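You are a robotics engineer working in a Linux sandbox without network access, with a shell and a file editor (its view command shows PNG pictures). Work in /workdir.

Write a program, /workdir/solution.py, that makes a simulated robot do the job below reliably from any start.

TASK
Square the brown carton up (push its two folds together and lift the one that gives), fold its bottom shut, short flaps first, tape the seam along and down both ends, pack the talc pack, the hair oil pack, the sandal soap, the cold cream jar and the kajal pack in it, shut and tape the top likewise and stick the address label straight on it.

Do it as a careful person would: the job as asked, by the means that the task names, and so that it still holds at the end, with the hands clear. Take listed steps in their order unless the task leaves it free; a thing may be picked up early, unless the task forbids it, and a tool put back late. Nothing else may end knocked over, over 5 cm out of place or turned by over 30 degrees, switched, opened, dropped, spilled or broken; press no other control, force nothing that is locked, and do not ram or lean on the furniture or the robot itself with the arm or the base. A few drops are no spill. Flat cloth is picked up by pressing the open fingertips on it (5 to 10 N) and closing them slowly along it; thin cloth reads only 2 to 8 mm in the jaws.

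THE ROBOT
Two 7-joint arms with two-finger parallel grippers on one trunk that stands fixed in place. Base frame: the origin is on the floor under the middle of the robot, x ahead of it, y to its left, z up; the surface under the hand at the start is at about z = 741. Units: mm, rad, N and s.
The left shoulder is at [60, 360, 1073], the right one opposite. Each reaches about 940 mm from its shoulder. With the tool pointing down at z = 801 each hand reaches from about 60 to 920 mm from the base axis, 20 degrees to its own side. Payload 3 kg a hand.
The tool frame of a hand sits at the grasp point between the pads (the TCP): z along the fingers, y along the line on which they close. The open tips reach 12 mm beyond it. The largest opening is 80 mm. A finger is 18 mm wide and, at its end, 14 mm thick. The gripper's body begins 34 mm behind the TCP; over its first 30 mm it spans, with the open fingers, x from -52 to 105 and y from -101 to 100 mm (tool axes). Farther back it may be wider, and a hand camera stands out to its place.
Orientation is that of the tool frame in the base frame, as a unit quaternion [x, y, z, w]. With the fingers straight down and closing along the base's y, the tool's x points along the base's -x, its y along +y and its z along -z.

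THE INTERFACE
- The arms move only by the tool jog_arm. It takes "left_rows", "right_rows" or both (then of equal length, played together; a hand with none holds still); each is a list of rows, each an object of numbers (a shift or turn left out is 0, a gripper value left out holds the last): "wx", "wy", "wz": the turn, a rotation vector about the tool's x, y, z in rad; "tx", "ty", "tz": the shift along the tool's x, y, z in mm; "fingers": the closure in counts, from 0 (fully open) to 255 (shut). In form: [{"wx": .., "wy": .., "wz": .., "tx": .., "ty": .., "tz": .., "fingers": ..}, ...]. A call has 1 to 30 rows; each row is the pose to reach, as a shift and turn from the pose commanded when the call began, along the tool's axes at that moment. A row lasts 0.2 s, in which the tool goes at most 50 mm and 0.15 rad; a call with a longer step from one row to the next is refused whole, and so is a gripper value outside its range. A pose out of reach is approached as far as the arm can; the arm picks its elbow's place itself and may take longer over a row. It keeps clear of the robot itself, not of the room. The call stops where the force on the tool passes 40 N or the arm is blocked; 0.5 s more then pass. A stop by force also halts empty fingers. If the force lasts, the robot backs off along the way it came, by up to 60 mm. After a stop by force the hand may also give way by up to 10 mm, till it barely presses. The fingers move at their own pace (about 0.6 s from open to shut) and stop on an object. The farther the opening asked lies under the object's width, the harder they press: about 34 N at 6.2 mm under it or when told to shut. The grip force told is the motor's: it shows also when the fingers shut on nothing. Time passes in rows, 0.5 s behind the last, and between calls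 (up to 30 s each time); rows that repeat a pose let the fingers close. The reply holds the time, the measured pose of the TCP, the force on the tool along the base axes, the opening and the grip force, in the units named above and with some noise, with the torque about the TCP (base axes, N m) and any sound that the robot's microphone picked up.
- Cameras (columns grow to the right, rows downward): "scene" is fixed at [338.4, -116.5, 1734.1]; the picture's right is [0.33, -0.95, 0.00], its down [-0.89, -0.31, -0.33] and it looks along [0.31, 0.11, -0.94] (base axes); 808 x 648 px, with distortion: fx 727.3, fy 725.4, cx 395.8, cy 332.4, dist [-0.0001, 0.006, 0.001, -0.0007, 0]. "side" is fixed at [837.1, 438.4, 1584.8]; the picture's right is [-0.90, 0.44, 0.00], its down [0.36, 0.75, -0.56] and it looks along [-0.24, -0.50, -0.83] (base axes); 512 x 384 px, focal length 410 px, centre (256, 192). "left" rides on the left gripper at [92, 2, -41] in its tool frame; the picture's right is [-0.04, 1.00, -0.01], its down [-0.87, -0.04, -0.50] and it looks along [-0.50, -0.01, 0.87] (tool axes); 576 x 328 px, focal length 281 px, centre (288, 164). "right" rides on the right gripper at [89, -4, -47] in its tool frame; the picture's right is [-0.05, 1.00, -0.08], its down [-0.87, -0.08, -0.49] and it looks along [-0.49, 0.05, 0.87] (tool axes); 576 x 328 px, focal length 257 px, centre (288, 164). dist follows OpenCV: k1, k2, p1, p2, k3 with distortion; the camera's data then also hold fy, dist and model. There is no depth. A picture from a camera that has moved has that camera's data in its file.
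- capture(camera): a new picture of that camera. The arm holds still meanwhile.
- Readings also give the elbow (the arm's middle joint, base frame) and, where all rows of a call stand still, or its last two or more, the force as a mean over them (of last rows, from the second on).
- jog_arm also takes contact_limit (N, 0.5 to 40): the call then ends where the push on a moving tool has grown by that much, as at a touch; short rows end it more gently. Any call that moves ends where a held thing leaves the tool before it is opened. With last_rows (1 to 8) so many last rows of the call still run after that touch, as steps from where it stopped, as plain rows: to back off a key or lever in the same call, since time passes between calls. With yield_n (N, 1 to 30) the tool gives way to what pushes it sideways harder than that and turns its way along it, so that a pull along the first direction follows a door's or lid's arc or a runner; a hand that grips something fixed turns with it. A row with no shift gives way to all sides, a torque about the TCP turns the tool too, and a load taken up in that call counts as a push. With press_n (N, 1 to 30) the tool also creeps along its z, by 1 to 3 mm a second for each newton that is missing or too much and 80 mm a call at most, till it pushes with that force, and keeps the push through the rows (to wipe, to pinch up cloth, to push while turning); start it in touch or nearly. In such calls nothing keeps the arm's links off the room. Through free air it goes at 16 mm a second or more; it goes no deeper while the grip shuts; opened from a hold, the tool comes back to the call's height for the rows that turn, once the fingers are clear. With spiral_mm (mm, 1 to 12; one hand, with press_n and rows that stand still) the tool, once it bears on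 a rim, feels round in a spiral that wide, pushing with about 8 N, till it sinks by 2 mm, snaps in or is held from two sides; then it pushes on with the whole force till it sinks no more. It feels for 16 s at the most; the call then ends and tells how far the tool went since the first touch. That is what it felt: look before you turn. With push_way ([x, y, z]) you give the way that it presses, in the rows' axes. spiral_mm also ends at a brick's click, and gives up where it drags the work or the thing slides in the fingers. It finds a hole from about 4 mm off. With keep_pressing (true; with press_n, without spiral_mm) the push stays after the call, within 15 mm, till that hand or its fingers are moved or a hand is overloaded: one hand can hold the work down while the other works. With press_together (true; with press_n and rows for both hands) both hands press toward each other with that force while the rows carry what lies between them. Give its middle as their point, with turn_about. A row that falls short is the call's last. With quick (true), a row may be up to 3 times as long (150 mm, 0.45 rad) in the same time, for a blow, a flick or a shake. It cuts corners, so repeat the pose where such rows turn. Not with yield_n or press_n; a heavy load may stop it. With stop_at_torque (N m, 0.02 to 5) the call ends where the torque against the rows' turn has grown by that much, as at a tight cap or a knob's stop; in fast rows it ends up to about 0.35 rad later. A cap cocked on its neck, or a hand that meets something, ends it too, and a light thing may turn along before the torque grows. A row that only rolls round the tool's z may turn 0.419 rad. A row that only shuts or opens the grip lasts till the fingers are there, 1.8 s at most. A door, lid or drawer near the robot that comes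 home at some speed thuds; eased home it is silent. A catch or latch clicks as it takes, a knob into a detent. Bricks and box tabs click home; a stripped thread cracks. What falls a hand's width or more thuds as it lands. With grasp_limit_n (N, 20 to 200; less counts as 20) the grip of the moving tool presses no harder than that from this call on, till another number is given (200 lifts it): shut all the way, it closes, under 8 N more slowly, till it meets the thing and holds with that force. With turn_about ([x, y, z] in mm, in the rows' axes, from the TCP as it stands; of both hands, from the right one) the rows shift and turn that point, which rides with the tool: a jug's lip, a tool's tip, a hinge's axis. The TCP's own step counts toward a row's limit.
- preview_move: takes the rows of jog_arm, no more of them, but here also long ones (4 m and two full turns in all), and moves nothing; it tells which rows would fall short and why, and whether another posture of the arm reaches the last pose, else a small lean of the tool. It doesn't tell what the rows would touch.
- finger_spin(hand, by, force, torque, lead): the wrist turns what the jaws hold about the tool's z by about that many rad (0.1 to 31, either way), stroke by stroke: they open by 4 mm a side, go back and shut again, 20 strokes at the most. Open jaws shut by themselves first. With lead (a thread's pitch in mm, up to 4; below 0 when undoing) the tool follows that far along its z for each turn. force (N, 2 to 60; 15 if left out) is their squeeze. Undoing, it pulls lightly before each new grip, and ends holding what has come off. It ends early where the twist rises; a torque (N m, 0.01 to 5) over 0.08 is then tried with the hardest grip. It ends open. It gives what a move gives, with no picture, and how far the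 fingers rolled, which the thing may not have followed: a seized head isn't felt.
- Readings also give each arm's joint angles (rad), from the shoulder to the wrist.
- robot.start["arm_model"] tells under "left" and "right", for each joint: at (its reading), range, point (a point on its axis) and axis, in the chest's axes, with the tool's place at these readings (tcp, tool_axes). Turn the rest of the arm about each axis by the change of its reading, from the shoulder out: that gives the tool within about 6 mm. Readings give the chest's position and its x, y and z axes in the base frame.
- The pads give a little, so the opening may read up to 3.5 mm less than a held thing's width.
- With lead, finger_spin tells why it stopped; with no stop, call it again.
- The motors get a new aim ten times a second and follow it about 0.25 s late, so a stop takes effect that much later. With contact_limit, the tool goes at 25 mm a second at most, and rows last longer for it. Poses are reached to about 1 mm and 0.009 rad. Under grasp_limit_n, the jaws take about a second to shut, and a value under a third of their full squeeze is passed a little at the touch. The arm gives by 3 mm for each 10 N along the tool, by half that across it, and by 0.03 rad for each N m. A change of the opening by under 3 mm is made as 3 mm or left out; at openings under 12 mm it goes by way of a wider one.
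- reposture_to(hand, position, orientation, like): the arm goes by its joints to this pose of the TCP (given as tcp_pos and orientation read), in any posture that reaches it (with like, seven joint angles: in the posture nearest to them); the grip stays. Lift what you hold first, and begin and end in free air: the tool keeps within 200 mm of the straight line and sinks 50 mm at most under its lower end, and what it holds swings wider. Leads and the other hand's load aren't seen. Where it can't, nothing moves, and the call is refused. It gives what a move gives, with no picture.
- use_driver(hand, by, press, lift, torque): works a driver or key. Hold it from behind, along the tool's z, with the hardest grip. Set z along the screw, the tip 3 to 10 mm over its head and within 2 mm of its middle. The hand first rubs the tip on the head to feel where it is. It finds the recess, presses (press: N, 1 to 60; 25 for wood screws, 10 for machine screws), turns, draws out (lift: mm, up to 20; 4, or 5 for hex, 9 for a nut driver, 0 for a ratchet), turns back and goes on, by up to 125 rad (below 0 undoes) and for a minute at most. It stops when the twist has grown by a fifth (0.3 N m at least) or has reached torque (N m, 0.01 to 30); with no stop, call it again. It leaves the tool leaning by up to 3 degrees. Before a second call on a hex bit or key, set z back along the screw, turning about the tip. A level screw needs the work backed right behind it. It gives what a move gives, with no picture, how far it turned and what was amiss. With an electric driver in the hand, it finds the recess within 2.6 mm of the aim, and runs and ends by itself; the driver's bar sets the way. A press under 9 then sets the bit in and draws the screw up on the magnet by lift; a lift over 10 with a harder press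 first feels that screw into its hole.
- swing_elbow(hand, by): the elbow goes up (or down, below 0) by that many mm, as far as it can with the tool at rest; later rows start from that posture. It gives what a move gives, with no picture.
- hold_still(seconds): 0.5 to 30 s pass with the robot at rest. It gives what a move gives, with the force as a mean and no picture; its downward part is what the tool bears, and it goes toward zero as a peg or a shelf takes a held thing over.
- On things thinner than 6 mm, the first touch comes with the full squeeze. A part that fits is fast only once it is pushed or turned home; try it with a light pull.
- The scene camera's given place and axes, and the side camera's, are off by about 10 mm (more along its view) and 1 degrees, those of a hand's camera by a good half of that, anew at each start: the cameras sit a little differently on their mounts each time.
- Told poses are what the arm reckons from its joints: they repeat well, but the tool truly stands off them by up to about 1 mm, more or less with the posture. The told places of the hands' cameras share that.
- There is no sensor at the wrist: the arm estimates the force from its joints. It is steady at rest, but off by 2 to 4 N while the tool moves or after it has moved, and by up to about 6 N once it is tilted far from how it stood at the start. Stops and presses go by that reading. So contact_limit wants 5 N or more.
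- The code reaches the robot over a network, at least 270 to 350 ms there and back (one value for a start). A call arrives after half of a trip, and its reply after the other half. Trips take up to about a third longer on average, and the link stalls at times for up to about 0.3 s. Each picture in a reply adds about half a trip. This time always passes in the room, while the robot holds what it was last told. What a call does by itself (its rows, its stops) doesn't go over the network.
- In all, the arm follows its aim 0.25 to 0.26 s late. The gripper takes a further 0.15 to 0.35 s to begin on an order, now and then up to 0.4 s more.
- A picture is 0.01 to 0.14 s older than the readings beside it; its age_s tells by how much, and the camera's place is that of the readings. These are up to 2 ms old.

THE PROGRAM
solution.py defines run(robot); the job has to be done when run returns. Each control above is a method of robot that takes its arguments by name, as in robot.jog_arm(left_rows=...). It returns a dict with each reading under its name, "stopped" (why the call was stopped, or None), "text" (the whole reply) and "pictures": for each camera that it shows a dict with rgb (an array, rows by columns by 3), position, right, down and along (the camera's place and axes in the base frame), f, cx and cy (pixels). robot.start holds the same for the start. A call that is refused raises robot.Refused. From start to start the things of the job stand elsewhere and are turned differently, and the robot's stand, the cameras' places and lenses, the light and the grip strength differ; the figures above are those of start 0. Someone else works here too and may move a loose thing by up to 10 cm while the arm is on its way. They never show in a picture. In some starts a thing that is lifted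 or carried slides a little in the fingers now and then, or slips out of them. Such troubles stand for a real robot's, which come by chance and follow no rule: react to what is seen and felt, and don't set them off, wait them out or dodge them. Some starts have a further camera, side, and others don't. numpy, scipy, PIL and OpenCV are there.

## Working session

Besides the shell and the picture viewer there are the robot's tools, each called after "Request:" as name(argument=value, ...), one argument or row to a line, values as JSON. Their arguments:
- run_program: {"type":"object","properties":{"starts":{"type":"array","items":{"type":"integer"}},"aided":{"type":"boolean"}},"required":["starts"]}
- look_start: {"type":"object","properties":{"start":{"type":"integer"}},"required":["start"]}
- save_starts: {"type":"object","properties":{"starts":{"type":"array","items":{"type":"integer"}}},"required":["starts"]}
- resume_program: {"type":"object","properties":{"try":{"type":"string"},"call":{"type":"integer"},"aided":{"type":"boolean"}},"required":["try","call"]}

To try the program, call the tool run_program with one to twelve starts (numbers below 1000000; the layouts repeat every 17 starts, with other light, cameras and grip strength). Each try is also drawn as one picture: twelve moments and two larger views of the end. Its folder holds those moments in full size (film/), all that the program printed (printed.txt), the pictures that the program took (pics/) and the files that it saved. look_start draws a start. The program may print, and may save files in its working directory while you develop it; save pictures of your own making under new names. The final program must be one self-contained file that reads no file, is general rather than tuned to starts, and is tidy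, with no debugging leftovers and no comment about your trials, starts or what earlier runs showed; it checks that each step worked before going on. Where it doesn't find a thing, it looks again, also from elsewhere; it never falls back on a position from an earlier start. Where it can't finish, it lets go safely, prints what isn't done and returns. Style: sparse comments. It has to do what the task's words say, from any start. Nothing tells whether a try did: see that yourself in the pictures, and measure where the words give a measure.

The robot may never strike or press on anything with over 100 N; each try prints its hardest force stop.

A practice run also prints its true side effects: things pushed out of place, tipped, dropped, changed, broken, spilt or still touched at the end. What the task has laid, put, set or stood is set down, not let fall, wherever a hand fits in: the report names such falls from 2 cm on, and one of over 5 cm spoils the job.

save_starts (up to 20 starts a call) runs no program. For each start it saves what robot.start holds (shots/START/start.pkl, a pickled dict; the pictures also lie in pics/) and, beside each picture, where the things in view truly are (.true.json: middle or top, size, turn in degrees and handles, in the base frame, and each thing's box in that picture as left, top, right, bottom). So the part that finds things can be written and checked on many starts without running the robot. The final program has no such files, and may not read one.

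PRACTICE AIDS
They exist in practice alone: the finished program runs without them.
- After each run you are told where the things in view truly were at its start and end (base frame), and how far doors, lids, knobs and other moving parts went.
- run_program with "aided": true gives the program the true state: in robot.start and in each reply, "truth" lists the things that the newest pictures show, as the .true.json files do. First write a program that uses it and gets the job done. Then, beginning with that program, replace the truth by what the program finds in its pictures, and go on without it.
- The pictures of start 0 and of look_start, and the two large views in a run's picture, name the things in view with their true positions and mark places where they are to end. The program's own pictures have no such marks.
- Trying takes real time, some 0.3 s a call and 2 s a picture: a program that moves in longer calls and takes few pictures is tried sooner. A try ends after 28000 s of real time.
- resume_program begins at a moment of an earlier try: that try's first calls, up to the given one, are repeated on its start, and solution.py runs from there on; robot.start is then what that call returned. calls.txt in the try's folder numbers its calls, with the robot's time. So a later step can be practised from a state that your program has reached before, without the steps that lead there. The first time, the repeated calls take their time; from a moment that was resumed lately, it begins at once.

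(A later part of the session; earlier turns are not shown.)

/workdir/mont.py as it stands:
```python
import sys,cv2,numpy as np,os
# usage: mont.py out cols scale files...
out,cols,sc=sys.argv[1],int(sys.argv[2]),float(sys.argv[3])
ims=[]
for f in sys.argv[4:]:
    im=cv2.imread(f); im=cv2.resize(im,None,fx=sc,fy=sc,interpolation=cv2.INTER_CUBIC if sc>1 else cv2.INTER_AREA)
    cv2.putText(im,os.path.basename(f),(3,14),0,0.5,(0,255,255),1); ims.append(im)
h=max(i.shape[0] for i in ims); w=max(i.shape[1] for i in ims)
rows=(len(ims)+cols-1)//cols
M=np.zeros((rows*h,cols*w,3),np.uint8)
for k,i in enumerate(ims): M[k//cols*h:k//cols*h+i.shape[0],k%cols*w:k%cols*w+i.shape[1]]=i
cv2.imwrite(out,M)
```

```bash
cd /workdir && cat src/g_goods.py
```

```text
# ---------------------------------------------------------------- the goods

BEDS = {TALC: ((8, -36, 58), -20), OIL: ((8, 33, 62), 18), SOAP: ((8, 5, 47), 0), JAR: ((10, 6, 66), 2), KAJAL: ((8, -53, 74), -22)}
PACKING = [(22, 0)]
SHIFTING = [(0, 0), (16, 0), (32, 0), (44, 0), (0, 13), (0, -13), (24, 13), (24, -13)]
FARTHEST = 880.0


def hold_on(size, yaw, lean, roll=0):
    """The tool in a thing's frame, closing across it and leaning back from the camera's side."""
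    height = max(size[2] - 2 - 6 * bool(roll), 17.0 + (size[1] / 2 + 22) * abs(sin(roll)))
    ahead = max(lean - 22, 0) / 2 * (size[0] > 1.2 * size[1])
    return flat_pose(0, 0, 0, yaw) @ pose((ahead, 0, height), rot(EX, roll) @ rot(EY, -lean) @ aim(-EZ, EX))


class Planner:
    """Finds how a hand gets at a good among the other loose and the fixed things."""

    def __init__(self, arms, on_table, loose, fixed):
        self.arms, self.on_table, self.loose, self.fixed = arms, on_table, loose, fixed
        self.later, self.tried = self, []

    def foresee(self, carton):
        """Plans with the carton as it will stand, and returns room round the goods that it would shut off."""
        self.later, room = Planner(self.arms, self.on_table, self.loose, {**self.fixed, "carton": carton}), []
        for name, thing in self.loose.items():
            alone = Planner(self.arms, self.on_table, {name: thing}, self.later.fixed)
            beyond = np.linalg.norm((thing.T[:3, 3] - self.arms.chain["left"].shoulder)[:2]) > 872 and thing.T[1, 3] < 70
            if beyond and not alone.holds(name, thing.T, HANDS, SHIFTING, 9):
                room.append(Block(pose(thing.T[:3, 3] - 80 * EY), (120, 200, 100)))
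        return room

    def others(self, name):
        return [b for n, b in self.loose.items() if n != name] + sum(self.fixed.values(), [])

    def doubt(self, tool):
        """Puts a pose last that has already been tried without the thing moving."""
        return 60 * sum(close(tool, T, 8, 0.1) for T in self.tried)

    def holds(self, name, T, hands, slants, slack=0.0):
        """The hands and holds that reach the thing within slack of T and keep clear of all else, the easiest first."""
        size, others, found = self.loose[name].size, [b.grown(slack) for b in self.others(name)], []
        for hand, (lean, roll), yaw in product(hands, slants, range(0, 360, 20 if name == JAR else 180)):
            chain, tool = self.arms.chain[hand], T @ hold_on(size, yaw, lean, roll)
            if chain.span(tool) < 702 - 1.5 * slack:
                room = clearance(outline(chain, tool, size[1] + 16), others)
                if room >= 3:
                    cost = max(chain.span(tool), 620) / 10 + lean / 10 + abs(roll) / 3 - min(room, 15) + self.doubt(tool)
                    found.append((cost, hand, (yaw, lean, roll)))
        return [f[1:] for f in sorted(found)]

    def best_hold(self, name, T, hands, slants, slack=0.0):
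        holds = ((hand, hold_on(self.loose[name].size, *how)) for hand, how in self.holds(name, T, hands, slants, slack))
        return next((hold for hand, hold in holds if self.arms.reaches(hand, [T @ hold], 0.05 + slack / 60)), None)

    def packing_hold(self, name, T, slack=0.0):
        return self.best_hold(name, T, ["right"], PACKING, slack)

    def spots(self, name, barred, apart, yaws):
        """Free places for the thing, the nearest first."""
        thing, others = self.loose[name], self.others(name)
        places = sorted(product(range(520, 880, 20), range(-100, 400, 20)), key=lambda p: np.hypot(*(p - thing.T[:2, 3])))
        for (x, y), yaw in product(places, (0,) if name == JAR else yaws):
            spot = Block(flat_pose(x, y, thing.T[2, 3], yaw), thing.size)
            points = spot.footprint()
            if (points[:, 0].max() < FARTHEST and self.on_table(points) and clearance(points, barred) > 12
                    and clearance(points, others) > apart):
                yield spot.T

    def shift(self, name, barred):
        """A hand, its holds and a place; unless it only has to leave the barred room, one that it can be packed from."""
        thing, others = self.loose[name], self.others(name)
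        holds = [(hand, hold_on(thing.size, *how), hold_on(thing.size, *how[:2]))
                 for hand, how in self.holds(name, thing.T, HANDS, SHIFTING)[:8]]
        holds = [h for h in holds if self.arms.reaches(h[0], [thing.T @ h[1]])]
        for choosy, apart in product((True, False) if barred else (True,), (30, 12) if holds else ()):
            for spot in self.spots(name, barred, apart, (25, 0, 45, -25, -60) if choosy else (0, 30, -30, 60, -60, 90)):
                if choosy and self.later.packing_hold(name, spot, 5) is None:
                    continue
                turns = [spot @ flat_pose(0, 0, 0, yaw) for yaw in range(0, 360, 30 if name == JAR else 180)]
                for (hand, hold, down), T in product(holds, sorted(turns, key=lambda T: gap(T, thing.T)[1])):
                    chain = self.arms.chain[hand]
                    if (chain.span(T @ down) < 685 and clearance(outline(chain, T @ down, thing.size[1] + 16), others) > 7
                            and gap(T, thing.T)[1] < 2.6 and self.arms.reaches(hand, [thing.T @ hold, T @ down])):
                        return hand, hold, down, T
        return None

    def touches(self, name, stretch):
        """Hands, poses and openings that put one pad's edge on the thing's top; a bare fingertip's edge has no grip.
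        At full stretch, it is put on a corner."""
        thing, found = self.loose[name], []
        leans, insets, span = ((15, -15, 28, -28), (11, 6), 716) if stretch else ((0, 10, -10, 20, -20), (24, 17, 11), 704)
        for roll, yaw, side, lean, within in product((14 + 20 * stretch, 21, 28), range(0, 360, 15), (1, -1), leans, insets):
            opening, out = min(40.0, (thing.size[2] - 4) / sin(roll) - 18), rot(EZ, yaw)[:2, 0]
            edge = thing.size[1] / 2 if name == JAR else min(thing.size[:2] / 2 / (np.abs(out) + 1e-6))
            point = (thing.size[:2] / 2 - within) * np.sign(out) if stretch and name != JAR else (edge - within) * out
            hold = (flat_pose(*point, thing.size[2], yaw) @ pose(R=rot(EY, roll) @ aim(-EZ, side * EY) @ rot(EY, lean))
                    @ pose((8 * np.sign(lean), side * opening / 2, -12)))
            for hand, chain in self.arms.chain.items():
                if 680 * stretch < chain.span(thing.T @ hold) < span:
                    rest = outline(chain, thing.T @ hold, opening, [side])
                    room = min(clearance(rest, self.others(name) + [thing]), rest[:, 2].min() - thing.T[2, 3])
                    if room > 3:
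                        cost = roll / 4 + lean ** 2 / 40 - within / 2 - min(room, 8) + self.doubt(thing.T @ hold)
                        found.append((cost, yaw, hand, hold, opening))
        return [f[1:] for f in sorted(found, key=lambda f: f[0])]

    def draw(self, name, stretch):
        """A touch, and a place that it draws the thing to and where that can be gripped better than now."""
        thing, others, touches = self.loose[name], self.others(name), self.touches(name, stretch)
        least, far = min(clearance(thing.footprint(), others), 9) - 1, max(thing.footprint()[:, 0].max(), FARTHEST)
        for grips in ((["right"], PACKING), (HANDS, SHIFTING[:3]), (HANDS, SHIFTING)):
            if not touches or self.best_hold(name, thing.T, *grips) is not None:
                break
            for distance, course in product(range(20, 170, 15), range(0, 360, 15)):
                way = [shifted(thing.T, d * rot(EZ, course)[:, 0]) for d in np.linspace(0, distance, 6)]
                swept = [Block(T, thing.size).footprint() for T in way]
                if (swept[-1][:, 0].max() > far or clearance(np.vstack(swept), others) < least
                        or not self.on_table(way[-1][None, :3, 3]) or self.best_hold(name, way[-1], *grips, 9) is None):
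                    continue
                for yaw, hand, hold, opening in touches:
                    if (abs(wrap(heading(thing.T[:, 0]) + yaw - course)) < 50
                            and all(clearance(outline(self.arms.chain[hand], T @ hold, opening), others) > 3 for T in way)
                            and self.arms.reaches(hand, [way[0] @ hold, way[-1] @ hold])):
                        return hand, hold, opening, way[-1]
        return None


class Goods:
    def __init__(self, arms, eyes):
        self.arms, self.eyes, self.loose = arms, eyes, eyes.goods
        self.plan = Planner(arms, eyes.on_table, eyes.goods, eyes.fixed)

    def hover(self, name, hand, hold, then, opening):
        """Looks at the thing from just before that hold; False if it isn't where it was."""
        arms, was = self.arms, self.loose[name]
        arms.rest(HANDS[hand == "left"])
        before = was.T @ pose((0, 0, 60)) @ hold @ pose((0, 0, -60))

        def approach():
            arms.bring(hand, [before, was.T @ hold] + then, opening)
            arms.go({hand: before})

        approach()
        if not close(was.T, self.eyes.good(name, hand).T, 8, 0.15):
            return False
        if gap(arms.cmd[hand], before)[0] > 1:
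            arms.rest(HANDS[hand == "left"])
            approach()
        self.plan.tried.append(self.loose[name].T @ hold)
        return True

    def pick(self, name, hand, hold, then):
        arms = self.arms
        if not self.hover(name, hand, hold, then, self.loose[name].size[1] + 16):
            return False
        thing = self.loose[name]
        arms.go({hand: shifted(thing.T @ hold, 45 * EZ)}, step=25)
        if arms.move({hand: thing.T @ hold}, step=5, contact_limit=8):
            if gap(arms.cmd[hand], thing.T @ hold)[0] > 3:
                raise Failed(f"the {hand} hand is stopped short of the {name}")
            arms.go({hand: shifted(arms.cmd[hand], EZ)})
        arms.take(hand, thing.size[1], 20)
        arms.go({hand: shifted(thing.T @ hold, 12 * EZ)}, step=3)
        return True

    def shift(self, name, hand, hold, down, spot):
        arms = self.arms
        if self.pick(name, hand, hold, [spot @ down]):
            thing = self.loose[name]
            for height in range(12, 220, 14):
                way = [shifted(blend(thing.T, spot, s), height * EZ) for s in np.linspace(0, 1, 16)]
                swept = [outline(arms.chain[hand], T @ H, thing.size[1]) for T in way for H in (hold, down)]
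                if clearance(np.vstack(swept + [Block(T, thing.size).footprint() for T in way]), self.plan.others(name)) > 10:
                    break
            if arms.move({hand: [way[0] @ hold, way[-1] @ down]}, step=20, turn=0.09):
                arms.go({hand: way[0] @ hold}, step=20, turn=0.09)
                arms.bring(hand, [spot @ down], step=20, turn=0.09)
            arms.set_down(hand, spot @ down)
            self.loose[name] = Block(spot, thing.size)

    def draw(self, name, hand, hold, opening, spot):
        arms = self.arms
        if self.hover(name, hand, hold, [spot @ hold], opening):
            thing = self.loose[name]
            arms.go({hand: shifted(thing.T @ hold, 30 * EZ)}, step=20)
            if arms.move({hand: shifted(thing.T @ hold, -7 * EZ)}, step=2, contact_limit=5):
                touch = arms.cmd[hand]
                arms.move({hand: [touch] * 7 + [shifted(touch, spot[:3, 3] - thing.T[:3, 3])]}, step=5, press_n=6,
                          push_way=(-touch[2, :3]).tolist())
                print('   drawn to', spot[:2, 3])  # DEBUG
            arms.go({hand: shifted(arms.cmd[hand], 60 * EZ) @ pose((0, 0, -60))}, step=20)
            self.loose[name] = Block(spot, thing.size)
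            self.eyes.good(name, hand)

    def move(self, name, barred):
        plan = self.plan.shift(name, barred)
        if plan:
            self.shift(name, *plan)
        elif not self.plan.holds(name, self.loose[name].T, HANDS, SHIFTING[:1], 9):
            plan = self.plan.draw(name, False) or self.plan.draw(name, True)
            if plan:
                self.draw(name, *plan)
        return bool(plan)

    def ease(self, name, barred):
        """One step toward having the thing where it is wanted: moves it, or else a neighbour."""
        thing = self.loose[name]
        if self.move(name, barred):
            return
        for wide, other in product((230, 400), sorted(set(self.loose) - {name}, key=lambda n: gap(self.loose[n].T, thing.T)[0])):
            around = Block(pose(thing.T[:3, 3] - 50 * EX), (wide + 70, wide, 100))
            if clearance(self.loose[other].footprint(), [around]) < 0 and self.move(other, barred + [around]):
                return
        raise Beyond(f"no hand gets at the {name}")

    def make_room(self, zone, barred):
        for _ in range(20):
            inside = [n for n, b in self.loose.items() if clearance(b.footprint(), zone) < 0]
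            if not inside:
                return
            self.ease(max(inside, key=lambda n: bool(self.plan.holds(n, self.loose[n].T, HANDS, SHIFTING))), zone + barred)
        raise Failed("the goods can't be moved off the place for the carton")

    def pack(self, name, carton, place, roll):
        """Lays the thing across the carton; the hand, which barely fits, rolls to reach toward an end."""
        arms = self.arms
        inside = pose(place, rot(EX, roll) @ rot(EY, -PACKING[0][0]) @ aim(-EZ, EX))
        for _ in range(10):
            if name not in self.loose:
                return
            hold = self.plan.packing_hold(name, self.loose[name].T)
            if hold is None:
                self.ease(name, [])
            elif self.pick(name, "right", hold, []):
                thing = self.loose[name]
                arms.bring("right", [carton.K @ inside], step=22, turn=0.09)
                arms.go({"right": shifted(carton.K @ inside, 170 * EZ)}, step=22)
                held = Block(arms.cmd["right"] @ inv(hold), thing.size).grown(4)
                carton.locate([self.eyes.snap("right")], [corners(held)])
                K, goal = carton.K, carton.K @ inside
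                arms.go({"right": shifted(goal, 85 * EZ)}, step=22)
                arms.move({"right": goal}, step=5, contact_limit=12)
                print('   placed', name, round(gap(arms.cmd['right'], goal)[0]), arms.force('right'))  # DEBUG
                del self.loose[name]
                arms.grip("right", arms.width("right") + 8)
                arms.go({"right": shifted(arms.cmd["right"], 14 * K[:3, :3] @ rot(EX, roll)[:, 2])}, step=4)
                arms.go({"right": shifted(arms.cmd["right"], 170 * EZ)}, step=20)
        raise Failed(f"the {name} can't be picked up")

    def widen(self, K):
        """Opens the fingers between the packs, to make a bed for the next."""
        arms = self.arms
        low = K @ pose((8, 5, 47), rot(EY, -22) @ aim(-EZ, EX))
        arms.bring("right", [low], 0)
        arms.go({"right": shifted(low, 90 * EZ)}, step=25)
        arms.move({"right": low}, step=5, contact_limit=12)
        arms.go({"right": [arms.cmd["right"]] * 12}, opening=np.linspace(15, 68, 12))
        arms.grip("right", 55)
        arms.go({"right": shifted(low, 180 * EZ)}, step=20)
```

```bash
cd /workdir && cat runs/134_start4321/printed.txt; sed -n 100,190p runs/134_start4321/calls.txt | cut -c1-200; ls runs/134_start4321/film runs/134_start4321/pics
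```

```text
Trying to fold the bottom shut: a move was stopped: stopped in row 11 (left hand): the force on the tool passed its limit at 46 N (the readings are from after the stop); the commanded pose is now the measured one.
Trying to fold the bottom shut: the left hand can't reach [ 700. -118.  982.].
Trying to fold the bottom shut: the left hand can't reach [ 699. -120.  982.].
Trying to fold the bottom shut: the left hand can't reach [ 699. -121.  982.].
Not done: fold the bottom shut; tape the bottom; turn the carton over; spread the long flaps; turn the carton round; spread the short flaps; pack the talc pack; pack the hair oil pack; pack the sandal soap; pack the cold cream jar; pack the kajal pack; raise the long flaps; fold the top shut; tape the top; stick the label on; press the label down; put the tape gun back.
100 214.0 s jog_arm
101 215.7 s jog_arm
102 218.4 s jog_arm
103 219.9 s jog_arm
104 221.3 s jog_arm
105 224.5 s jog_arm
106 225.6 s jog_arm
107 229.2 s jog_arm
108 230.3 s jog_arm
109 233.9 s jog_arm
110 240.8 s jog_arm
111 246.6 s jog_arm
112 249.4 s jog_arm
113 253.4 s jog_arm
114 257.9 s jog_arm
115 260.9 s jog_arm
116 262.0 s jog_arm
117 265.6 s reposture_to
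118 267.0 s jog_arm
119 267.4 s capture
120 269.0 s jog_arm
121 272.4 s jog_arm
122 272.8 s capture
123 275.0 s jog_arm
124 277.1 s jog_arm
125 278.8 s jog_arm
126 280.6 s jog_arm
127 283.1 s jog_arm
128 285.6 s jog_arm
129 292.7 s jog_arm
130 298.7 s jog_arm
131 301.3 s jog_arm
132 304.2 s jog_arm
133 305.9 s jog_arm
134 308.3 s jog_arm
135 308.7 s capture
136 310.5 s jog_arm
137 312.5 s jog_arm
138 312.9 s capture
139 314.8 s jog_arm
140 316.4 s jog_arm
141 317.9 s jog_arm
142 323.9 s jog_arm
143 331.3 s jog_arm
144 334.3 s jog_arm
145 336.6 s jog_arm
146 341.3 s jog_arm
147 343.6 s jog_arm
148 350.9 s jog_arm
149 354.1 s jog_arm
150 355.8 s jog_arm
151 357.9 s jog_arm
152 364.8 s jog_arm
153 369.1 s jog_arm
154 371.4 s jog_arm
155 375.2 s jog_arm
156 377.4 s jog_arm
157 385.0 s jog_arm
158 389.2 s jog_arm
159 391.5 s jog_arm
160 394.5 s jog_arm
161 397.6 s jog_arm
162 399.4 s jog_arm
163 401.2 s jog_arm
164 402.4 s jog_arm
165 407.2 s jog_arm
166 408.4 s jog_arm
167 411.9 s jog_arm
168 415.7 s jog_arm
169 416.1 s capture
170 419.7 s jog_arm
171 420.1 s capture
172 425.0 s jog_arm
173 428.5 s jog_arm
174 432.5 s jog_arm
175 432.9 s capture
176 436.6 s jog_arm
177 436.9 s capture
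178 442.2 s jog_arm
179 445.8 s jog_arm
180 449.9 s jog_arm
181 450.3 s capture
182 453.8 s jog_arm
183 454.2 s capture
184 458.8 s jog_arm
185 462.2 s jog_arm
runs/134_start4321/film:
00_0s.png
01_29s.png
02_48s.png
03_82s.png
04_104s.png
05_134s.png
06_160s.png
07_202s.png
08_241s.png
09_308s.png
10_371s.png
11_462s.png

runs/134_start4321/pics:
000_left.json
000_left.png
000_right.json
000_right.png
000_scene.json
000_scene.png
000_side.json
000_side.png
008_left.json
008_left.png
011_left.json
011_left.png
015_left.json
015_left.png
017_left.json
017_left.png
020_left.json
020_left.png
022_left.json
022_left.png
028_right.json
028_right.png
030_right.json
030_right.png
034_right.json
034_right.png
038_right.json
038_right.png
040_right.json
040_right.png
043_right.json
043_right.png
047_right.json
047_right.png
062_right.json
062_right.png
065_right.json
065_right.png
074_right.json
074_right.png
079_left.json
079_left.png
097_right.json
097_right.png
105_right.json
105_right.png
110_right.json
110_right.png
124_right.json
124_right.png
148_left.json
148_left.png
152_right.json
152_right.png
167_left.json
167_left.png
170_right.json
170_right.png
206_left.json
206_left.png
208_right.json
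208_right.png
212_left.json
212_left.png
214_right.json
214_right.png
219_left.json
219_left.png
221_right.json
221_right.png
```

View /workdir/runs/134_start4321/film.png

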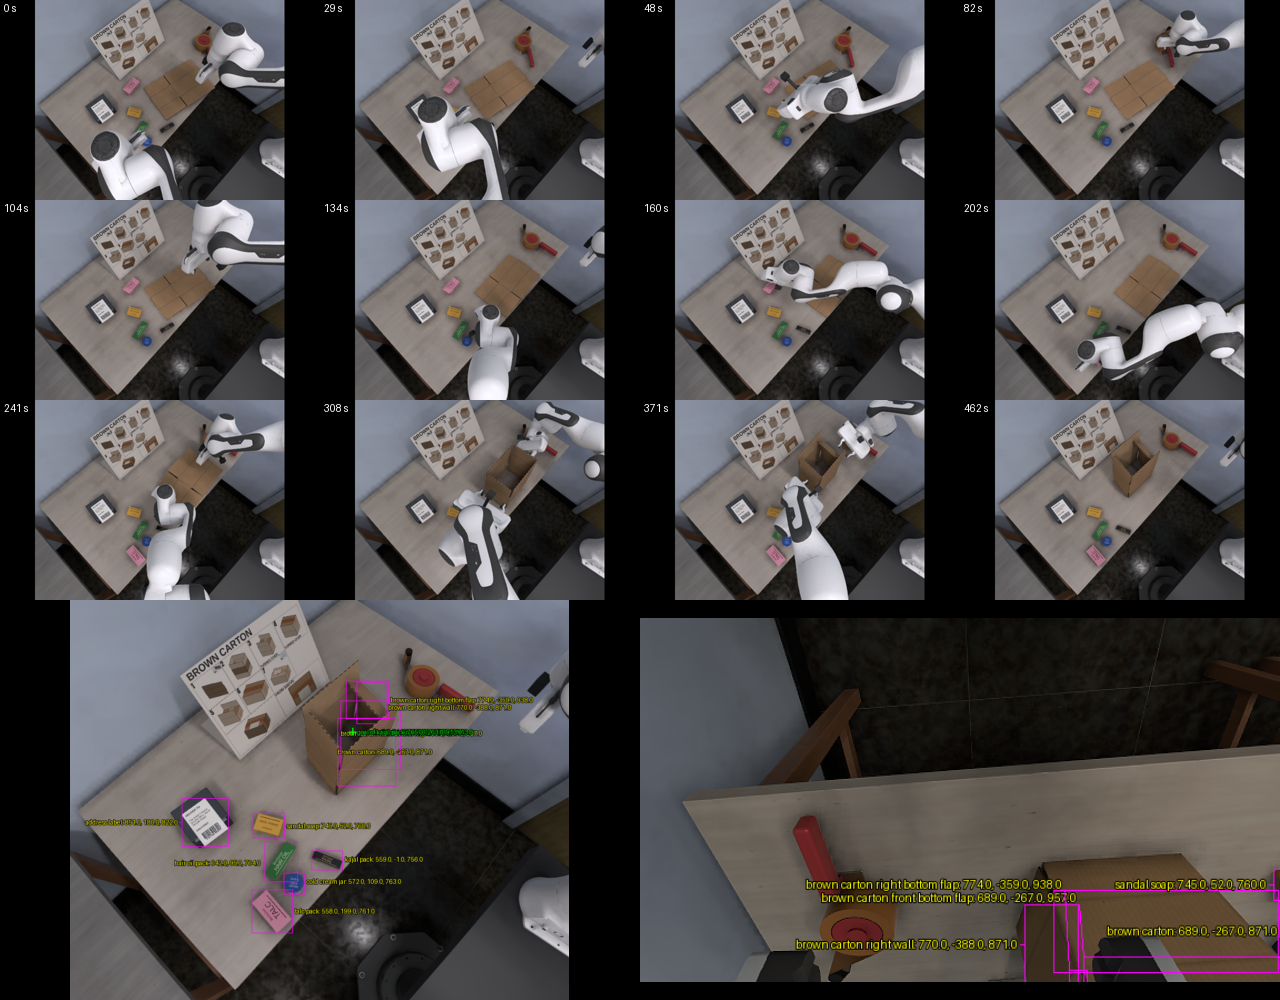

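```bash
cd /workdir && R=runs/134_start4321 && python mont.py v/a.png 2 1.0 $R/pics/167_left.png $R/pics/170_right.png $R/pics/206_left.png $R/pics/208_right.png $R/pics/148_left.png $R/pics/152_right.png && python mont.py v/b.png 2 1.0 $R/film/09_308s.png $R/film/10_371s.png
```

```text
(no output)
```

View /workdir/v/a.png

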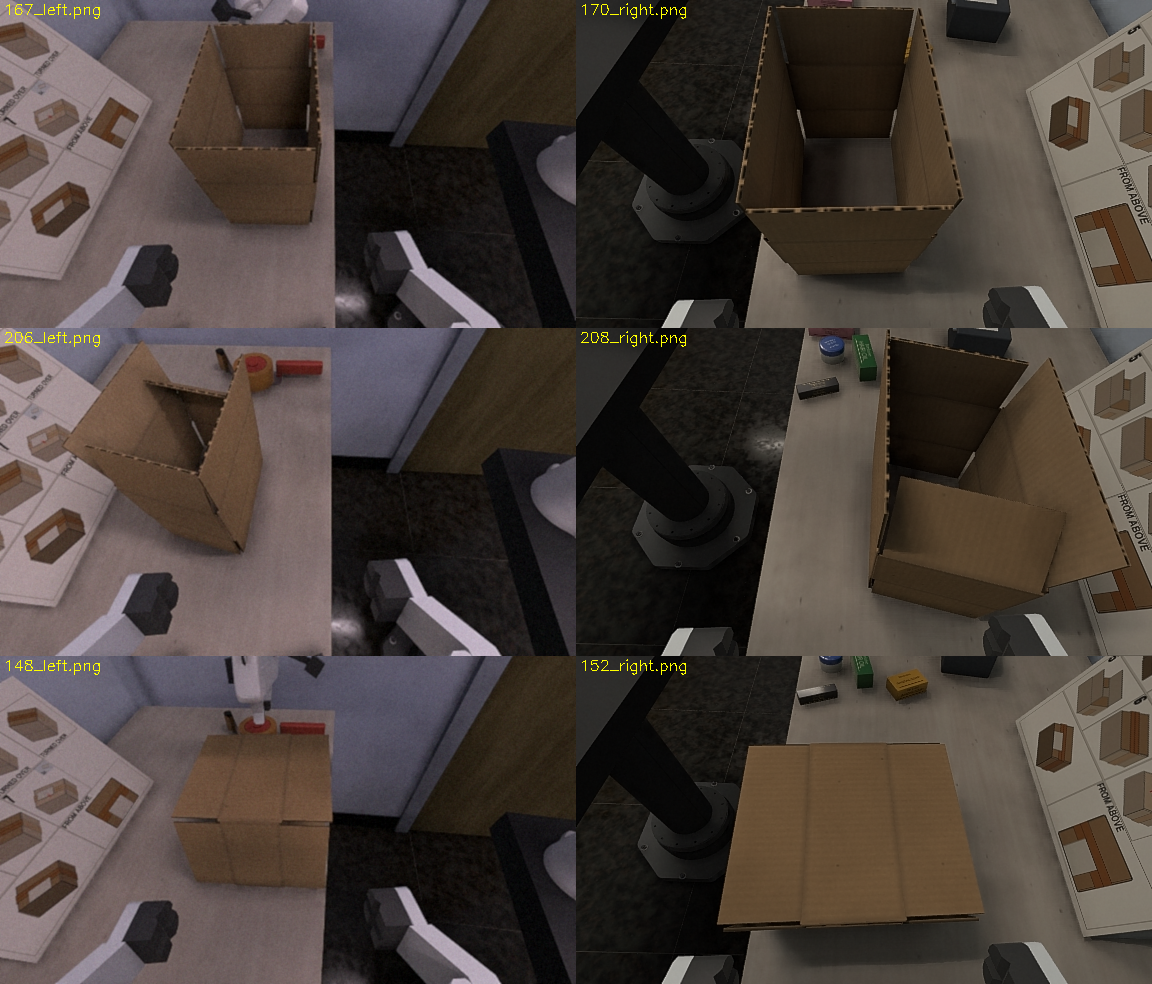

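View /workdir/v/b.png

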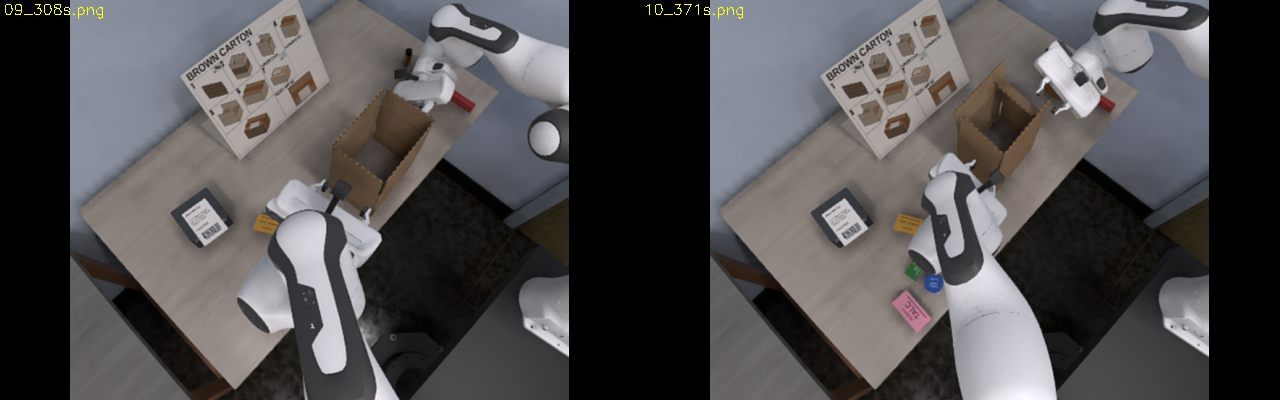

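```bash
cd /workdir && cat src/d_shapes.py && cat src/h_eyes.py
```

```text
# ---------------------------------------------------------------- shapes

def cuboid(xs, ys, zs):
    return np.array(list(product(*[v if np.ndim(v) else (-v, v) for v in (xs, ys, zs)])), float)


def drum(x, y, radius, zs):
    return np.array([(x + radius * cos(a), y + radius * sin(a), z) for a in range(0, 360, 15) for z in zs])


def lattice(xs, ys, zs, pitch=13.0):
    axes = [np.linspace(a, b, int(np.ceil(abs(b - a) / pitch)) + 1) for a, b in (xs, ys, zs)]
    return np.stack(np.meshgrid(*axes), -1).reshape(-1, 3)


HAND = np.vstack([lattice((-18, 18), (-101, 101), (-34, -100), 19), lattice((80, 105), (-14, 14), (-41, -80), 28),
                  lattice((-52, -30), (-21, 21), (-40, -82), 22), lattice((-45, 45), (-88, 45), (-105, -260), 45)])
FINGER = np.array([(x, y, z) for x in (-9, 0, 9) for y, z in ((0, 12), (14, 12), (18, -2), (22, -16), (26, -30))], float)
WRIST = lattice((-55, 55), (-55, 55), (-60, 0), 37)


def finger(side, opening):
    return (FINGER + opening / 2 * EY) * (1, side, 1)


def outline(chain, T, opening, sides=(1, -1)):
    """Points on a hand and its wrist."""
    return np.vstack([apply(T, np.vstack([HAND] + [finger(s, opening) for s in sides])), chain.wrist(T) + WRIST])


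class Block:
    """Something on the table: a frame under its middle, x along its length, and its size."""

    def __init__(self, T, size):
        self.T, self.size = T, np.array(size, float)

    def distance(self, points):
        p = np.abs(apply(inv(self.T), points)) - self.size * (0.5, 0.5, 1)
        return np.linalg.norm(np.maximum(p, 0), axis=-1) + np.minimum(p.max(-1), 0)

    def grown(self, by):
        return Block(self.T, self.size + (2 * by, 2 * by, 0))

    def footprint(self):
        x, y = self.size[:2] / 2
        return apply(self.T, lattice((-x, x), (-y, y), (0, 0)))


def clearance(points, blocks):
    return min((b.distance(points).min() for b in blocks), default=np.inf)


# ---------------------------------------------------------------- seeing

SIZES = {TALC: (105, 52, 30), OIL: (108, 36, 36), SOAP: (78, 50, 27), JAR: (50, 50, 34), KAJAL: (85, 24, 20)}
FEEDER_TOP = 75.0
SURVEY = {"left": ((660, 230, 0, 38), (660, -10, -10, 38), (690, 300, -90, 55), (640, -60, -70, 55), (600, 150, 180, 0),
                   (470, 360, 180, 0)),
          "right": ((660, -620, 0, 38), (660, -300, 0, 38), (660, -20, 5, 38), (640, -150, 80, 55), (690, -450, 90, 55),
                    (620, -520, 180, 0))}


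def pack_shape(length, width, height):
    return [cuboid(length / 2, width / 2, (0, height))]


def lid_shape(_, width, height):
    return [drum(0, 0, width / 2, (0.68 * height, height))]


def label_shape(wider):
    return [cuboid(57 + wider, 38 + wider, (0,))]


def gun_shape(wider):
    return [cuboid((-60 - wider, 68 + wider), 11 + wider, (16.5, 41.5)), drum(130, 26, 36 + wider, (53.5,))]


def flipped_gun_shape(wider):
    hub = drum(130, -26, 36 + wider, (56,))
    return [cuboid((-60 - wider, 36), 11 + wider, (7, 32)), hub[hub[:, 1] < -40]]


def flat_shape(wider):
    boards = ((124, -182, 38, 9), (120, 30, 182, 5), (124, -32, 182, 0), (120, -182, -30, 3), (46, -185, 0, 7), (46, -9, 185, 2))
    return [cuboid(x + wider, (right - wider, left + wider), (z, z + 4)) for x, right, left, z in boards]


def lying_shape(angle):
    wall = np.array([EX, *flap_axes(EY, 90 - angle)])
    half = np.vstack([cuboid(124, END - 7, (0, 4)) + (SIDE - 4) * wall[1], cuboid(120, SIDE - 7, (0, 4)) @ wall + (END - 4) * EY])
    return [np.vstack([half, -half]) + half[:, 2].max() * EZ]


def standing_shape(top, shear, *flaps):
    """The flaps' angles go round from the one at +x, a long one."""
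    parts = [np.vstack([cuboid(SIDE, END - 5, (0, top - 2)), cuboid(SIDE - 5, END, (4, top - 6))])]
    for k, angle in enumerate(flaps):
        half, width, crease = (END, SIDE, top - 6) if k % 2 else (SIDE, END, top - 2)
        parts.append(apply(flat_pose(0, 0, crease, 90 * k) @ pose((half - 2, 0, 0), rot(EY, -angle)), cuboid(2, width - 7, (0, FLAP))))
    return [part + part[:, :1] * sin(shear) * EY for part in parts]


def corners(block):
    return apply(block.T, pack_shape(*block.size)[0])


def place_of(T):
    return (*T[:3, 3], heading(T[:, 0]))


def peaks(image, count):
    tops = np.argwhere(image == ndimage.maximum_filter(image, 15))
    return sorted(map(tuple, tops), key=image.__getitem__, reverse=True)[:count]


class Eyes:
    """Finds things with the hands' cameras and keeps where they are."""

    def __init__(self, arms):
        self.arms, self.table = arms, TABLE
        self.goods, self.fixed = {}, {}
        self.offset, self.tone = dict.fromkeys(HANDS, np.eye(4)), dict.fromkeys(HANDS, 0.0)
        self.colours = {hand: dict(COLOURS) for hand in HANDS}
        self.rim = self.top = None

    def snap(self, hand):
        arms = self.arms
        view = View(arms.call("capture", camera=hand)["pictures"][hand], hand)
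        view.T, view.log, view.colours = view.T @ self.offset[hand], view.log - self.tone[hand], self.colours[hand]
        fingers = [apply(arms.measured(hand), finger(side, arms.width(hand))) for side in (1, -1)]
        view.clear = view.cover(fingers, 14) == 0
        return view

    def look(self, hand, target, distance, R=DOWN):
        """A picture from above and that far off, with the hand tilted from R about its y."""
        arms = self.arms
        ahead = unit(np.cross(R[:, 1], EZ))
        side = np.sign(ahead @ R @ (-0.5, 0, 0.87))
        shoulder = arms.chain[hand].shoulder[:2]
        out = (target - side * distance * ahead)[:2] - shoulder
        T = pose((*(shoulder + out * min(1, 660 / np.linalg.norm(out))), arms.high + 30), aim(-EZ, -ahead))
        for _ in range(4):
            x, y, z = apply(inv(T), target) - (90, 0, -44)
            T = T @ pose(R=rot(EY, deg(np.arctan2(x, z)) + 30) @ rot(EX, -0.2 * deg(np.arctan2(y, z))))
        arms.bring(hand, [T], 80)
        return self.snap(hand)

    def overview(self, hand, x, y, yaw, lean):
        self.arms.bring(hand, [flat_pose(x, y, self.arms.high, yaw) @ pose(R=rot(EY, -lean) @ aim(-EZ, EX))], 80)
        return self.snap(hand)

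    def look_round(self, aside=0):
        views = []
        self.arms.rest("right")
        for hand, stops in SURVEY.items():
            views += [self.overview(hand, x - aside / 2, y + aside, yaw, lean) for x, y, yaw, lean in stops]
            self.arms.rest(hand)
        return views

    def grid(self, height):
        return np.stack(np.meshgrid(np.arange(430, 1000, 4), np.arange(-960, 540, 4), self.table + height, indexing="ij"), -1)[:, :, 0]

    def adjust(self, views):
        """Calibrates the cameras' places and colours, and finds the table's top."""
        offset = calibrate(views)
        for hand in HANDS:
            own = [view for view in views if view.hand == hand]
            colours = np.vstack([sample(view.log, view.project(self.grid(0)[40:115, 45:315])).reshape(-1, 3) for view in own])
            colours = colours[colours.max(1) > np.nanmedian(colours[:, 1]) - 0.6]
            warmth = colours[:, 0] - colours[:, 2]
            tone = np.median(colours[abs(warmth - np.percentile(warmth, 35)) < 0.08], 0)
            self.offset[hand], self.tone[hand] = self.offset[hand] @ offset[hand], self.tone[hand] + tone
            for view in own:
                view.T, view.log = view.T @ offset[hand], view.log - tone
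        patches = ndimage.label(ndimage.binary_opening(Fit(views, "table", None).plan(self.grid(0)) > 0.5, iterations=3))[0]
        top = np.isin(patches, patches[45:115, 75:310]) & (patches > 0)
        self.rim = cv2.convexHull(self.grid(0)[top][:, :2].astype(np.float32))
        self.top = cv2.fillConvexPoly(np.zeros(top.shape), cv2.convexHull(np.argwhere(top)[:, ::-1]), 1)

    def on_table(self, points, margin=12):
        return all(cv2.pointPolygonTest(self.rim, (float(p[0]), float(p[1])), True) > margin for p in points)

    def others(self, name):
        blocks = {**{n: [b] for n, b in self.goods.items()}, **self.fixed}
        return [corners(b) for n in blocks if n != name for b in blocks[n]]

    def spots(self, fit, height, radius, count=3):
        grid = self.grid(height)
        plan = fit.plan(grid) * ndimage.binary_erosion(self.top, iterations=5)
        stands_out = ndimage.gaussian_filter(plan, radius / 4) - 0.5 * ndimage.gaussian_filter(plan, radius / 2)
        return [grid[spot][:2] for spot in peaks(stands_out, count)]

    def accept(self, what, fits, least):
        numbers, quality = max(fits, key=lambda fit: fit[1])
        if quality < least:
            raise Unseen(f"the {what} isn't seen")
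        return flat_pose(*numbers[:4]), numbers[4:]

    def find_label(self, views, near=None):
        """The label on its feeder; without near, also the table's height, from the feeder's."""
        fit, grid = Fit(views, "label", label_shape), self.grid(FEEDER_TOP)
        plan, nearby = fit.plan(grid, 0.6), lattice((-100, 100), (-100, 100), (0, 0), 4)
        matches, yaws = [], range(-40, 41, 5)
        for yaw in yaws:
            x, y, _ = (nearby @ rot(EZ, yaw)).T
            label = (abs(x) < 55) & (abs(y) < 36)
            frame = (abs(x - 26) < 54) & (abs(y) < 54) & ((x > 59) | (abs(y) > 40))
            matches.append(cv2.filter2D(np.log(plan + 0.1), -1, (label / label.sum() - frame / frame.sum()).reshape(51, 51).T))
        matches = np.array(matches) * self.top * (near is None or np.linalg.norm(grid - near[:3, 3], axis=-1) < 130)
        guesses = [np.array([*grid[spot], yaws[matches[:, spot[0], spot[1]].argmax()], 0.4]) for spot in peaks(matches.max(0), 4)]
        spread = np.array([10, 10, 8 * (near is None), 8, 0.7])
        L = self.accept("address label", [fit.refine(guess, guess, spread) for guess in guesses], 0.5)[0]
        self.table = L[2, 3] - FEEDER_TOP
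        self.fixed["feeder"] = [Block(L @ pose((26, 0, -FEEDER_TOP)), (118, 120, FEEDER_TOP)),
                                Block(L @ pose((0, 0, -FEEDER_TOP)), (118, 80, FEEDER_TOP + 2))]
        return L

    def find_gun(self, views):
        """Its frame, and whether it lies with its plate up."""
        def fits(shape, height, radius, marks):
            fit = Fit(views, "red", shape, self.others("gun"))
            found = [fit.best([(*(spot - rot(EZ, yaw)[:2, :2] @ mark), self.table, yaw, 0) for yaw in range(0, 360, 4) for mark in marks],
                              (6, 6, 0, 3, 0.7)) for spot in self.spots(fit, height, radius)]
            return found, max(fit.covered(numbers) for numbers, _ in found)

        roll_up, covered = fits(gun_shape, 53, 25, [(130, 26)])
        plate_up, rival = fits(flipped_gun_shape, 25, 14, [(-35, 0), (-12, 0), (11, 0)])
        flipped = rival > covered
        print(f"   gun {covered:.0f} q{max(q for _, q in roll_up):.2f} / {rival:.0f} q{max(q for _, q in plate_up):.2f}")  # DEBUG
        G = self.accept("tape gun", *((plate_up, 0.65) if flipped else (roll_up, 0.45)))[0] @ pose((0, 0, HANDLE_Z))
        self.fixed["gun"] = gun_blocks(G)
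        return G, flipped

    def find_flat(self, views):
        fit = Fit(views, "card", flat_shape, self.others("carton"))
        guesses = [(*spot, self.table, yaw, 0) for spot in self.spots(fit, 8, 90) for yaw in range(-60, 61, 10)]
        F = self.accept("flat carton", [fit.best(guesses, (20, 20, 0, 6, 0.7))], 0.5)[0]
        self.fixed["carton"] = [Block(F, (252, 374, 14))]
        return F

    def find_good(self, name, views, near=None):
        """Near where it was and as large, or else anywhere on the table, lying on either long face."""
        fit, boxy = Fit(views, name, pack_shape if name != JAR else lid_shape, self.others(name)), name != JAR
        length, width, height = SIZES[name]
        if near:
            fits = [fit.best([(*place_of(near.T), *near.size)], (10, 10, 0, 12 * boxy, boxy, 1, 0.5))]
        else:
            fits = [fit.best([(*spot, self.table, yaw, *size) for yaw in range(0, 1 + 160 * boxy, 20)],
                             (8, 8, 0, 12 * boxy, *(0.06 * np.multiply(size, (boxy, 1, 1)))))
                    for spot in self.spots(fit, 0.7 * height, width / 2.5)
                    for size in [(length, width, height), (length, height, width)][:1 + (name in (TALC, SOAP))]]
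        T, size = self.accept(name, fits, 0.55)
        self.goods[name] = Block(T, size if boxy else size[[1, 1, 2]])
        return self.goods[name]

    def learn_card(self, views, F, x, y):
        card = apply(F, lattice((-x, x), (-y, y), (9, 9)))[None]
        for hand in HANDS:
            logs = np.hstack([sample(view.log, view.project(card)) for view in views if view.hand == hand])[0]
            if np.isfinite(logs).any():
                self.colours[hand]["card"] = colour_of(np.nanmedian(logs, 0))

    def survey(self, aside):
        views = self.look_round(aside)
        self.adjust(views)
        self.goods.clear()
        self.fixed.clear()
        found = self.find_label(views), self.find_gun(views)[0]
        for name in GOODS:
            self.find_good(name, views)
        middle = self.spots(Fit(views, "card", None, self.others("carton")), 8, 90)[0]
        self.learn_card(views, flat_pose(*middle, self.table, 0), 70, 100)
        F = self.find_flat(views)
        self.learn_card(views, F, 100, 160)
        return (*found, F)

    def insist(self, find, views):
        try:
            return find(views)
        except Unseen:
            return find(self.look_round())

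    def good(self, name, hand):
        try:
            return self.find_good(name, [self.snap(hand)], self.goods[name])
        except Unseen:
            views = [self.look(hand, self.goods[name].T[:3, 3], 150, rot(EZ, yaw) @ DOWN) for yaw in (-35, 35)]
            return self.insist(lambda views: self.find_good(name, views), views)

    def packed(self, name, K):
        """Whether the good's colour shows inside the open carton."""
        view = self.overview("right", K[0, 3] - 60, K[1, 3], heading(K[:, 0]), 30)
        plan = Fit([view], name, None).plan(apply(K, lattice((-60, 60), (-96, 96), (45, 45), 4)).reshape(49, 31, 3))
        return ndimage.gaussian_filter(plan, 2.5, mode="constant").max() > 0.38

    def flat(self, near):
        return self.insist(self.find_flat, [self.look("right", near[:3, 3], 70)])

    def gun(self, near):
        """Looks again until the whole gun is in view."""
        for _ in range(3):
            G, flipped = self.insist(self.find_gun, [self.look("right", apply(near, (60, 10, 0)), 50)])
            if close(G, near, 50, 0.5):
                break
            near = G
        return G, flipped

    def label(self, near):
        x, y = near[:2, 3]
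        return self.insist(lambda views: self.find_label(views, near), [self.overview("left", x - 150, y, heading(near[:, 0]), 45)])

    def stuck_label(self, near):
        guess = np.array([*place_of(near), 0.4])
        for distance in (60, -40, 160):
            fit = Fit([self.look("right", near[:3, 3], distance, rot(EZ, guess[3]) @ DOWN)], "label", label_shape)
            fits = [fit.refine(guess + (x, y, 0, 0, 0), guess, np.array([20, 20, 0, 10, 0.7])) for x, y in product((-9, 0, 9), repeat=2)]
            if max(quality for _, quality in fits) >= 0.6:
                return self.accept("label on the carton", fits, 0.6)[0]
        return None

    def carton(self, views, near, shape, forms, spread, hidden=()):
        """The carton's frame, within a hand's width of near, and its measures, which are about those of one of the forms."""
        fit, spread = Fit(views, "card", shape, self.others("carton") + list(hidden)), (15, 15, 0, 6, *spread)
        fits = [fit.best([(*place_of(near), *form) for form in forms], spread)]
        if fits[0][1] < 0.7:
            tries = product((-80, -40, 0, 40, 80), (-80, -40, 0, 40, 80), range(-60, 61, 20), forms)
            fits.append(fit.best([(*place_of(near @ flat_pose(x, y, 0, yaw)), *form) for x, y, yaw, form in tries], spread, 4))
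        return self.accept("carton", fits, 0.5)
```

```bash
cd /workdir && cat exp/sq512.py; echo ------; cat exp/t559.py; echo -----; grep -n "^def \|^class " dev.py; sed -n '/^def quiet_run/,/^def [a-z]/p' dev.py; sed -n '/^def offline_job/,/^def [a-z]/p' dev.py; ls exp
```

```text
import sys; sys.path.insert(0,'/workdir')
from dev import *
def prep(J,robot):
    offline_job(J,'/workdir/runs/111_start512'); C=J.carton; J.eyes.goods.clear()
    C.K=flat_pose(663.1,-268.5,J.eyes.table,7.8); robot.frame=C.K; robot.trace=(9,15); robot.quiet=2
    C.floor={h:z-(beside_folds(np.eye(4),0)[h][2,3]) for h,z in (('left',12.7),('right',21.8))}; print(C.floor)
def run(robot): quiet_run(robot,17,prep=prep,first=2,last=3)
------
import sys; sys.path.insert(0,'/workdir')
from dev import *
def prep(J,robot):
    packing_state(J,'/workdir/runs/130_start559',(662,-282,7),TALC=(693,-55,86),OIL=(620,180,25),KAJAL=(740,59,155)); tell_goods(J,robot)
    call=J.arms.call
    def c(n,**k):
        r=call(n,**k)
        if 'left' in J.arms.taken: print('    ',n,J.arms.measured('left')[:3,3],J.arms.joints('left'))
        return r
    J.arms.call=c; print(J.arms.chain['left'].low,J.arms.chain['left'].high)
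def run(robot): quiet_run(robot,24,prep=prep,first=10,last=10,retry=False)
-----
6:def extra(r):
8:class Log:
62:def load(png):
65:def save(name, rgb): cv2.imwrite(name, np.ascontiguousarray(rgb[..., ::-1]))
66:def planimg(v, F, x0, x1, y0, y1, s=3, g=20):
75:def mount(robot, A, h):
77:def campose(Tc, at, d, up, dist):
81:class Fake:
84:def truth0(i):
91:def postures(C, poses, n=60, seed=0):
101:def repo(A,h,poses):
109:def repo(A,h,poses,zmin=1090,n=40):
116:def goto_q(A,h,q1,T1,depth=0):
129:def true_box(robot):
148:def say(robot,A,*w):
152:class TrueEyes:
180:def rooms(make, hands=HANDS, Ws=((635,-280,748),(680,-280,730)), w=8):
188:def hand_views(run): return [load(f) for f in sorted(glob.glob(run+'/pics/*.png')) if f[:-4].split('_')[-1] in HANDS]
189:def overlay(v, fit, numbers, z=3, like=None, half=None, base=None):
197:def offline_job(J,run):
209:def unfinger(run,V,opening=80):
214:def prepared(run):
218:def sees(v,p): return np.isfinite(sample(v.log,v.project(np.array([[p]],float)))).all()
220:def debug_run(robot, state=None, first=None, last=99, prep=None, retry=True):
263:class Tee:
267:def quiet_run(robot,tail=4,**k):
274:def restored(run,k):
279:def pics_before(run,E,n,count=2):
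284:def tell_goods(J,robot):
293:def packing_state(J,run,K,**goods):
def quiet_run(robot,tail=4,**k):
    import sys,traceback
    out=sys.stdout; sys.stdout=T=Tee()
    try: debug_run(robot,**k)
    except Exception as e: traceback.print_exc(file=T,limit=-3); print('ERR',repr(e))
    finally: T.flush(); sys.stdout=out
    L=T.L.splitlines(); print(*[l[:110] for l in L[:-tail] if l.startswith(('Trying','Letting','Not done'))][:6],*[l[:200] for l in L[-tail:]],sep='\n')
def restored(run,k):
def offline_job(J,run):
    """Gives the job what the survey of an earlier (unaided) run saw."""
    f=run+'/survey.pkl'; E=J.eyes
    if not os.path.exists(f):
        V=unfinger(run,hand_views(run)[2:13+('(470, 360' in open(run+'/solution.py').read())])
        for v in V: v.colours=E.colours[v.hand]
        E.look_round=lambda aside=0: V; J.survey(); del E.look_round
        pickle.dump(({a:getattr(E,a) for a in 'colours offset tone rim top table'.split()},{n:(b.T,b.size) for n,b in E.goods.items()},
                     {n:[(b.T,b.size) for b in l] for n,l in E.fixed.items()},J.label,J.bench,J.gun.home,J.gun.park,J.carton.K),open(f,'wb'))
    D,g,fx,J.label,J.bench,J.gun.home,J.gun.park,J.carton.K=pickle.load(open(f,'rb')); E.__dict__.update(D)
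    E.goods.update({n:Block(*b) for n,b in g.items()}); E.fixed.update({n:[Block(*b) for b in l] for n,l in fx.items()})
    J.gun.G=J.gun.park; E.fixed['gun']=gun_blocks(J.gun.G); J.arms.high=E.table+315
def unfinger(run,V,opening=80):
all17.sh
astr.py
cal.py
cls.py
colrob.py
colstat.py
colstat2.py
cover.py
ends.py
f612.py
far.py
far2.py
flaps_ok.py
flipv.py
full.py
g521.py
g533.py
gunq.py
gunq2.py
gunq3.py
gunreach.py
gunway.py
inside.py
j987.py
kaj.py
layouts.py
likes.py
p12.py
p23457.py
packopt.py
plans.py
plansim.py
plansim2.py
quals.py
retr.py
retry_gun.py
seq.py
showc.py
sq512.py
stretch.py
stretch2.py
surveys.py
t1.py
t2.py
t3.py
t4.py
t511.py
t559.py
tape_o.py
v309.py
w537.py
w537b.py
```

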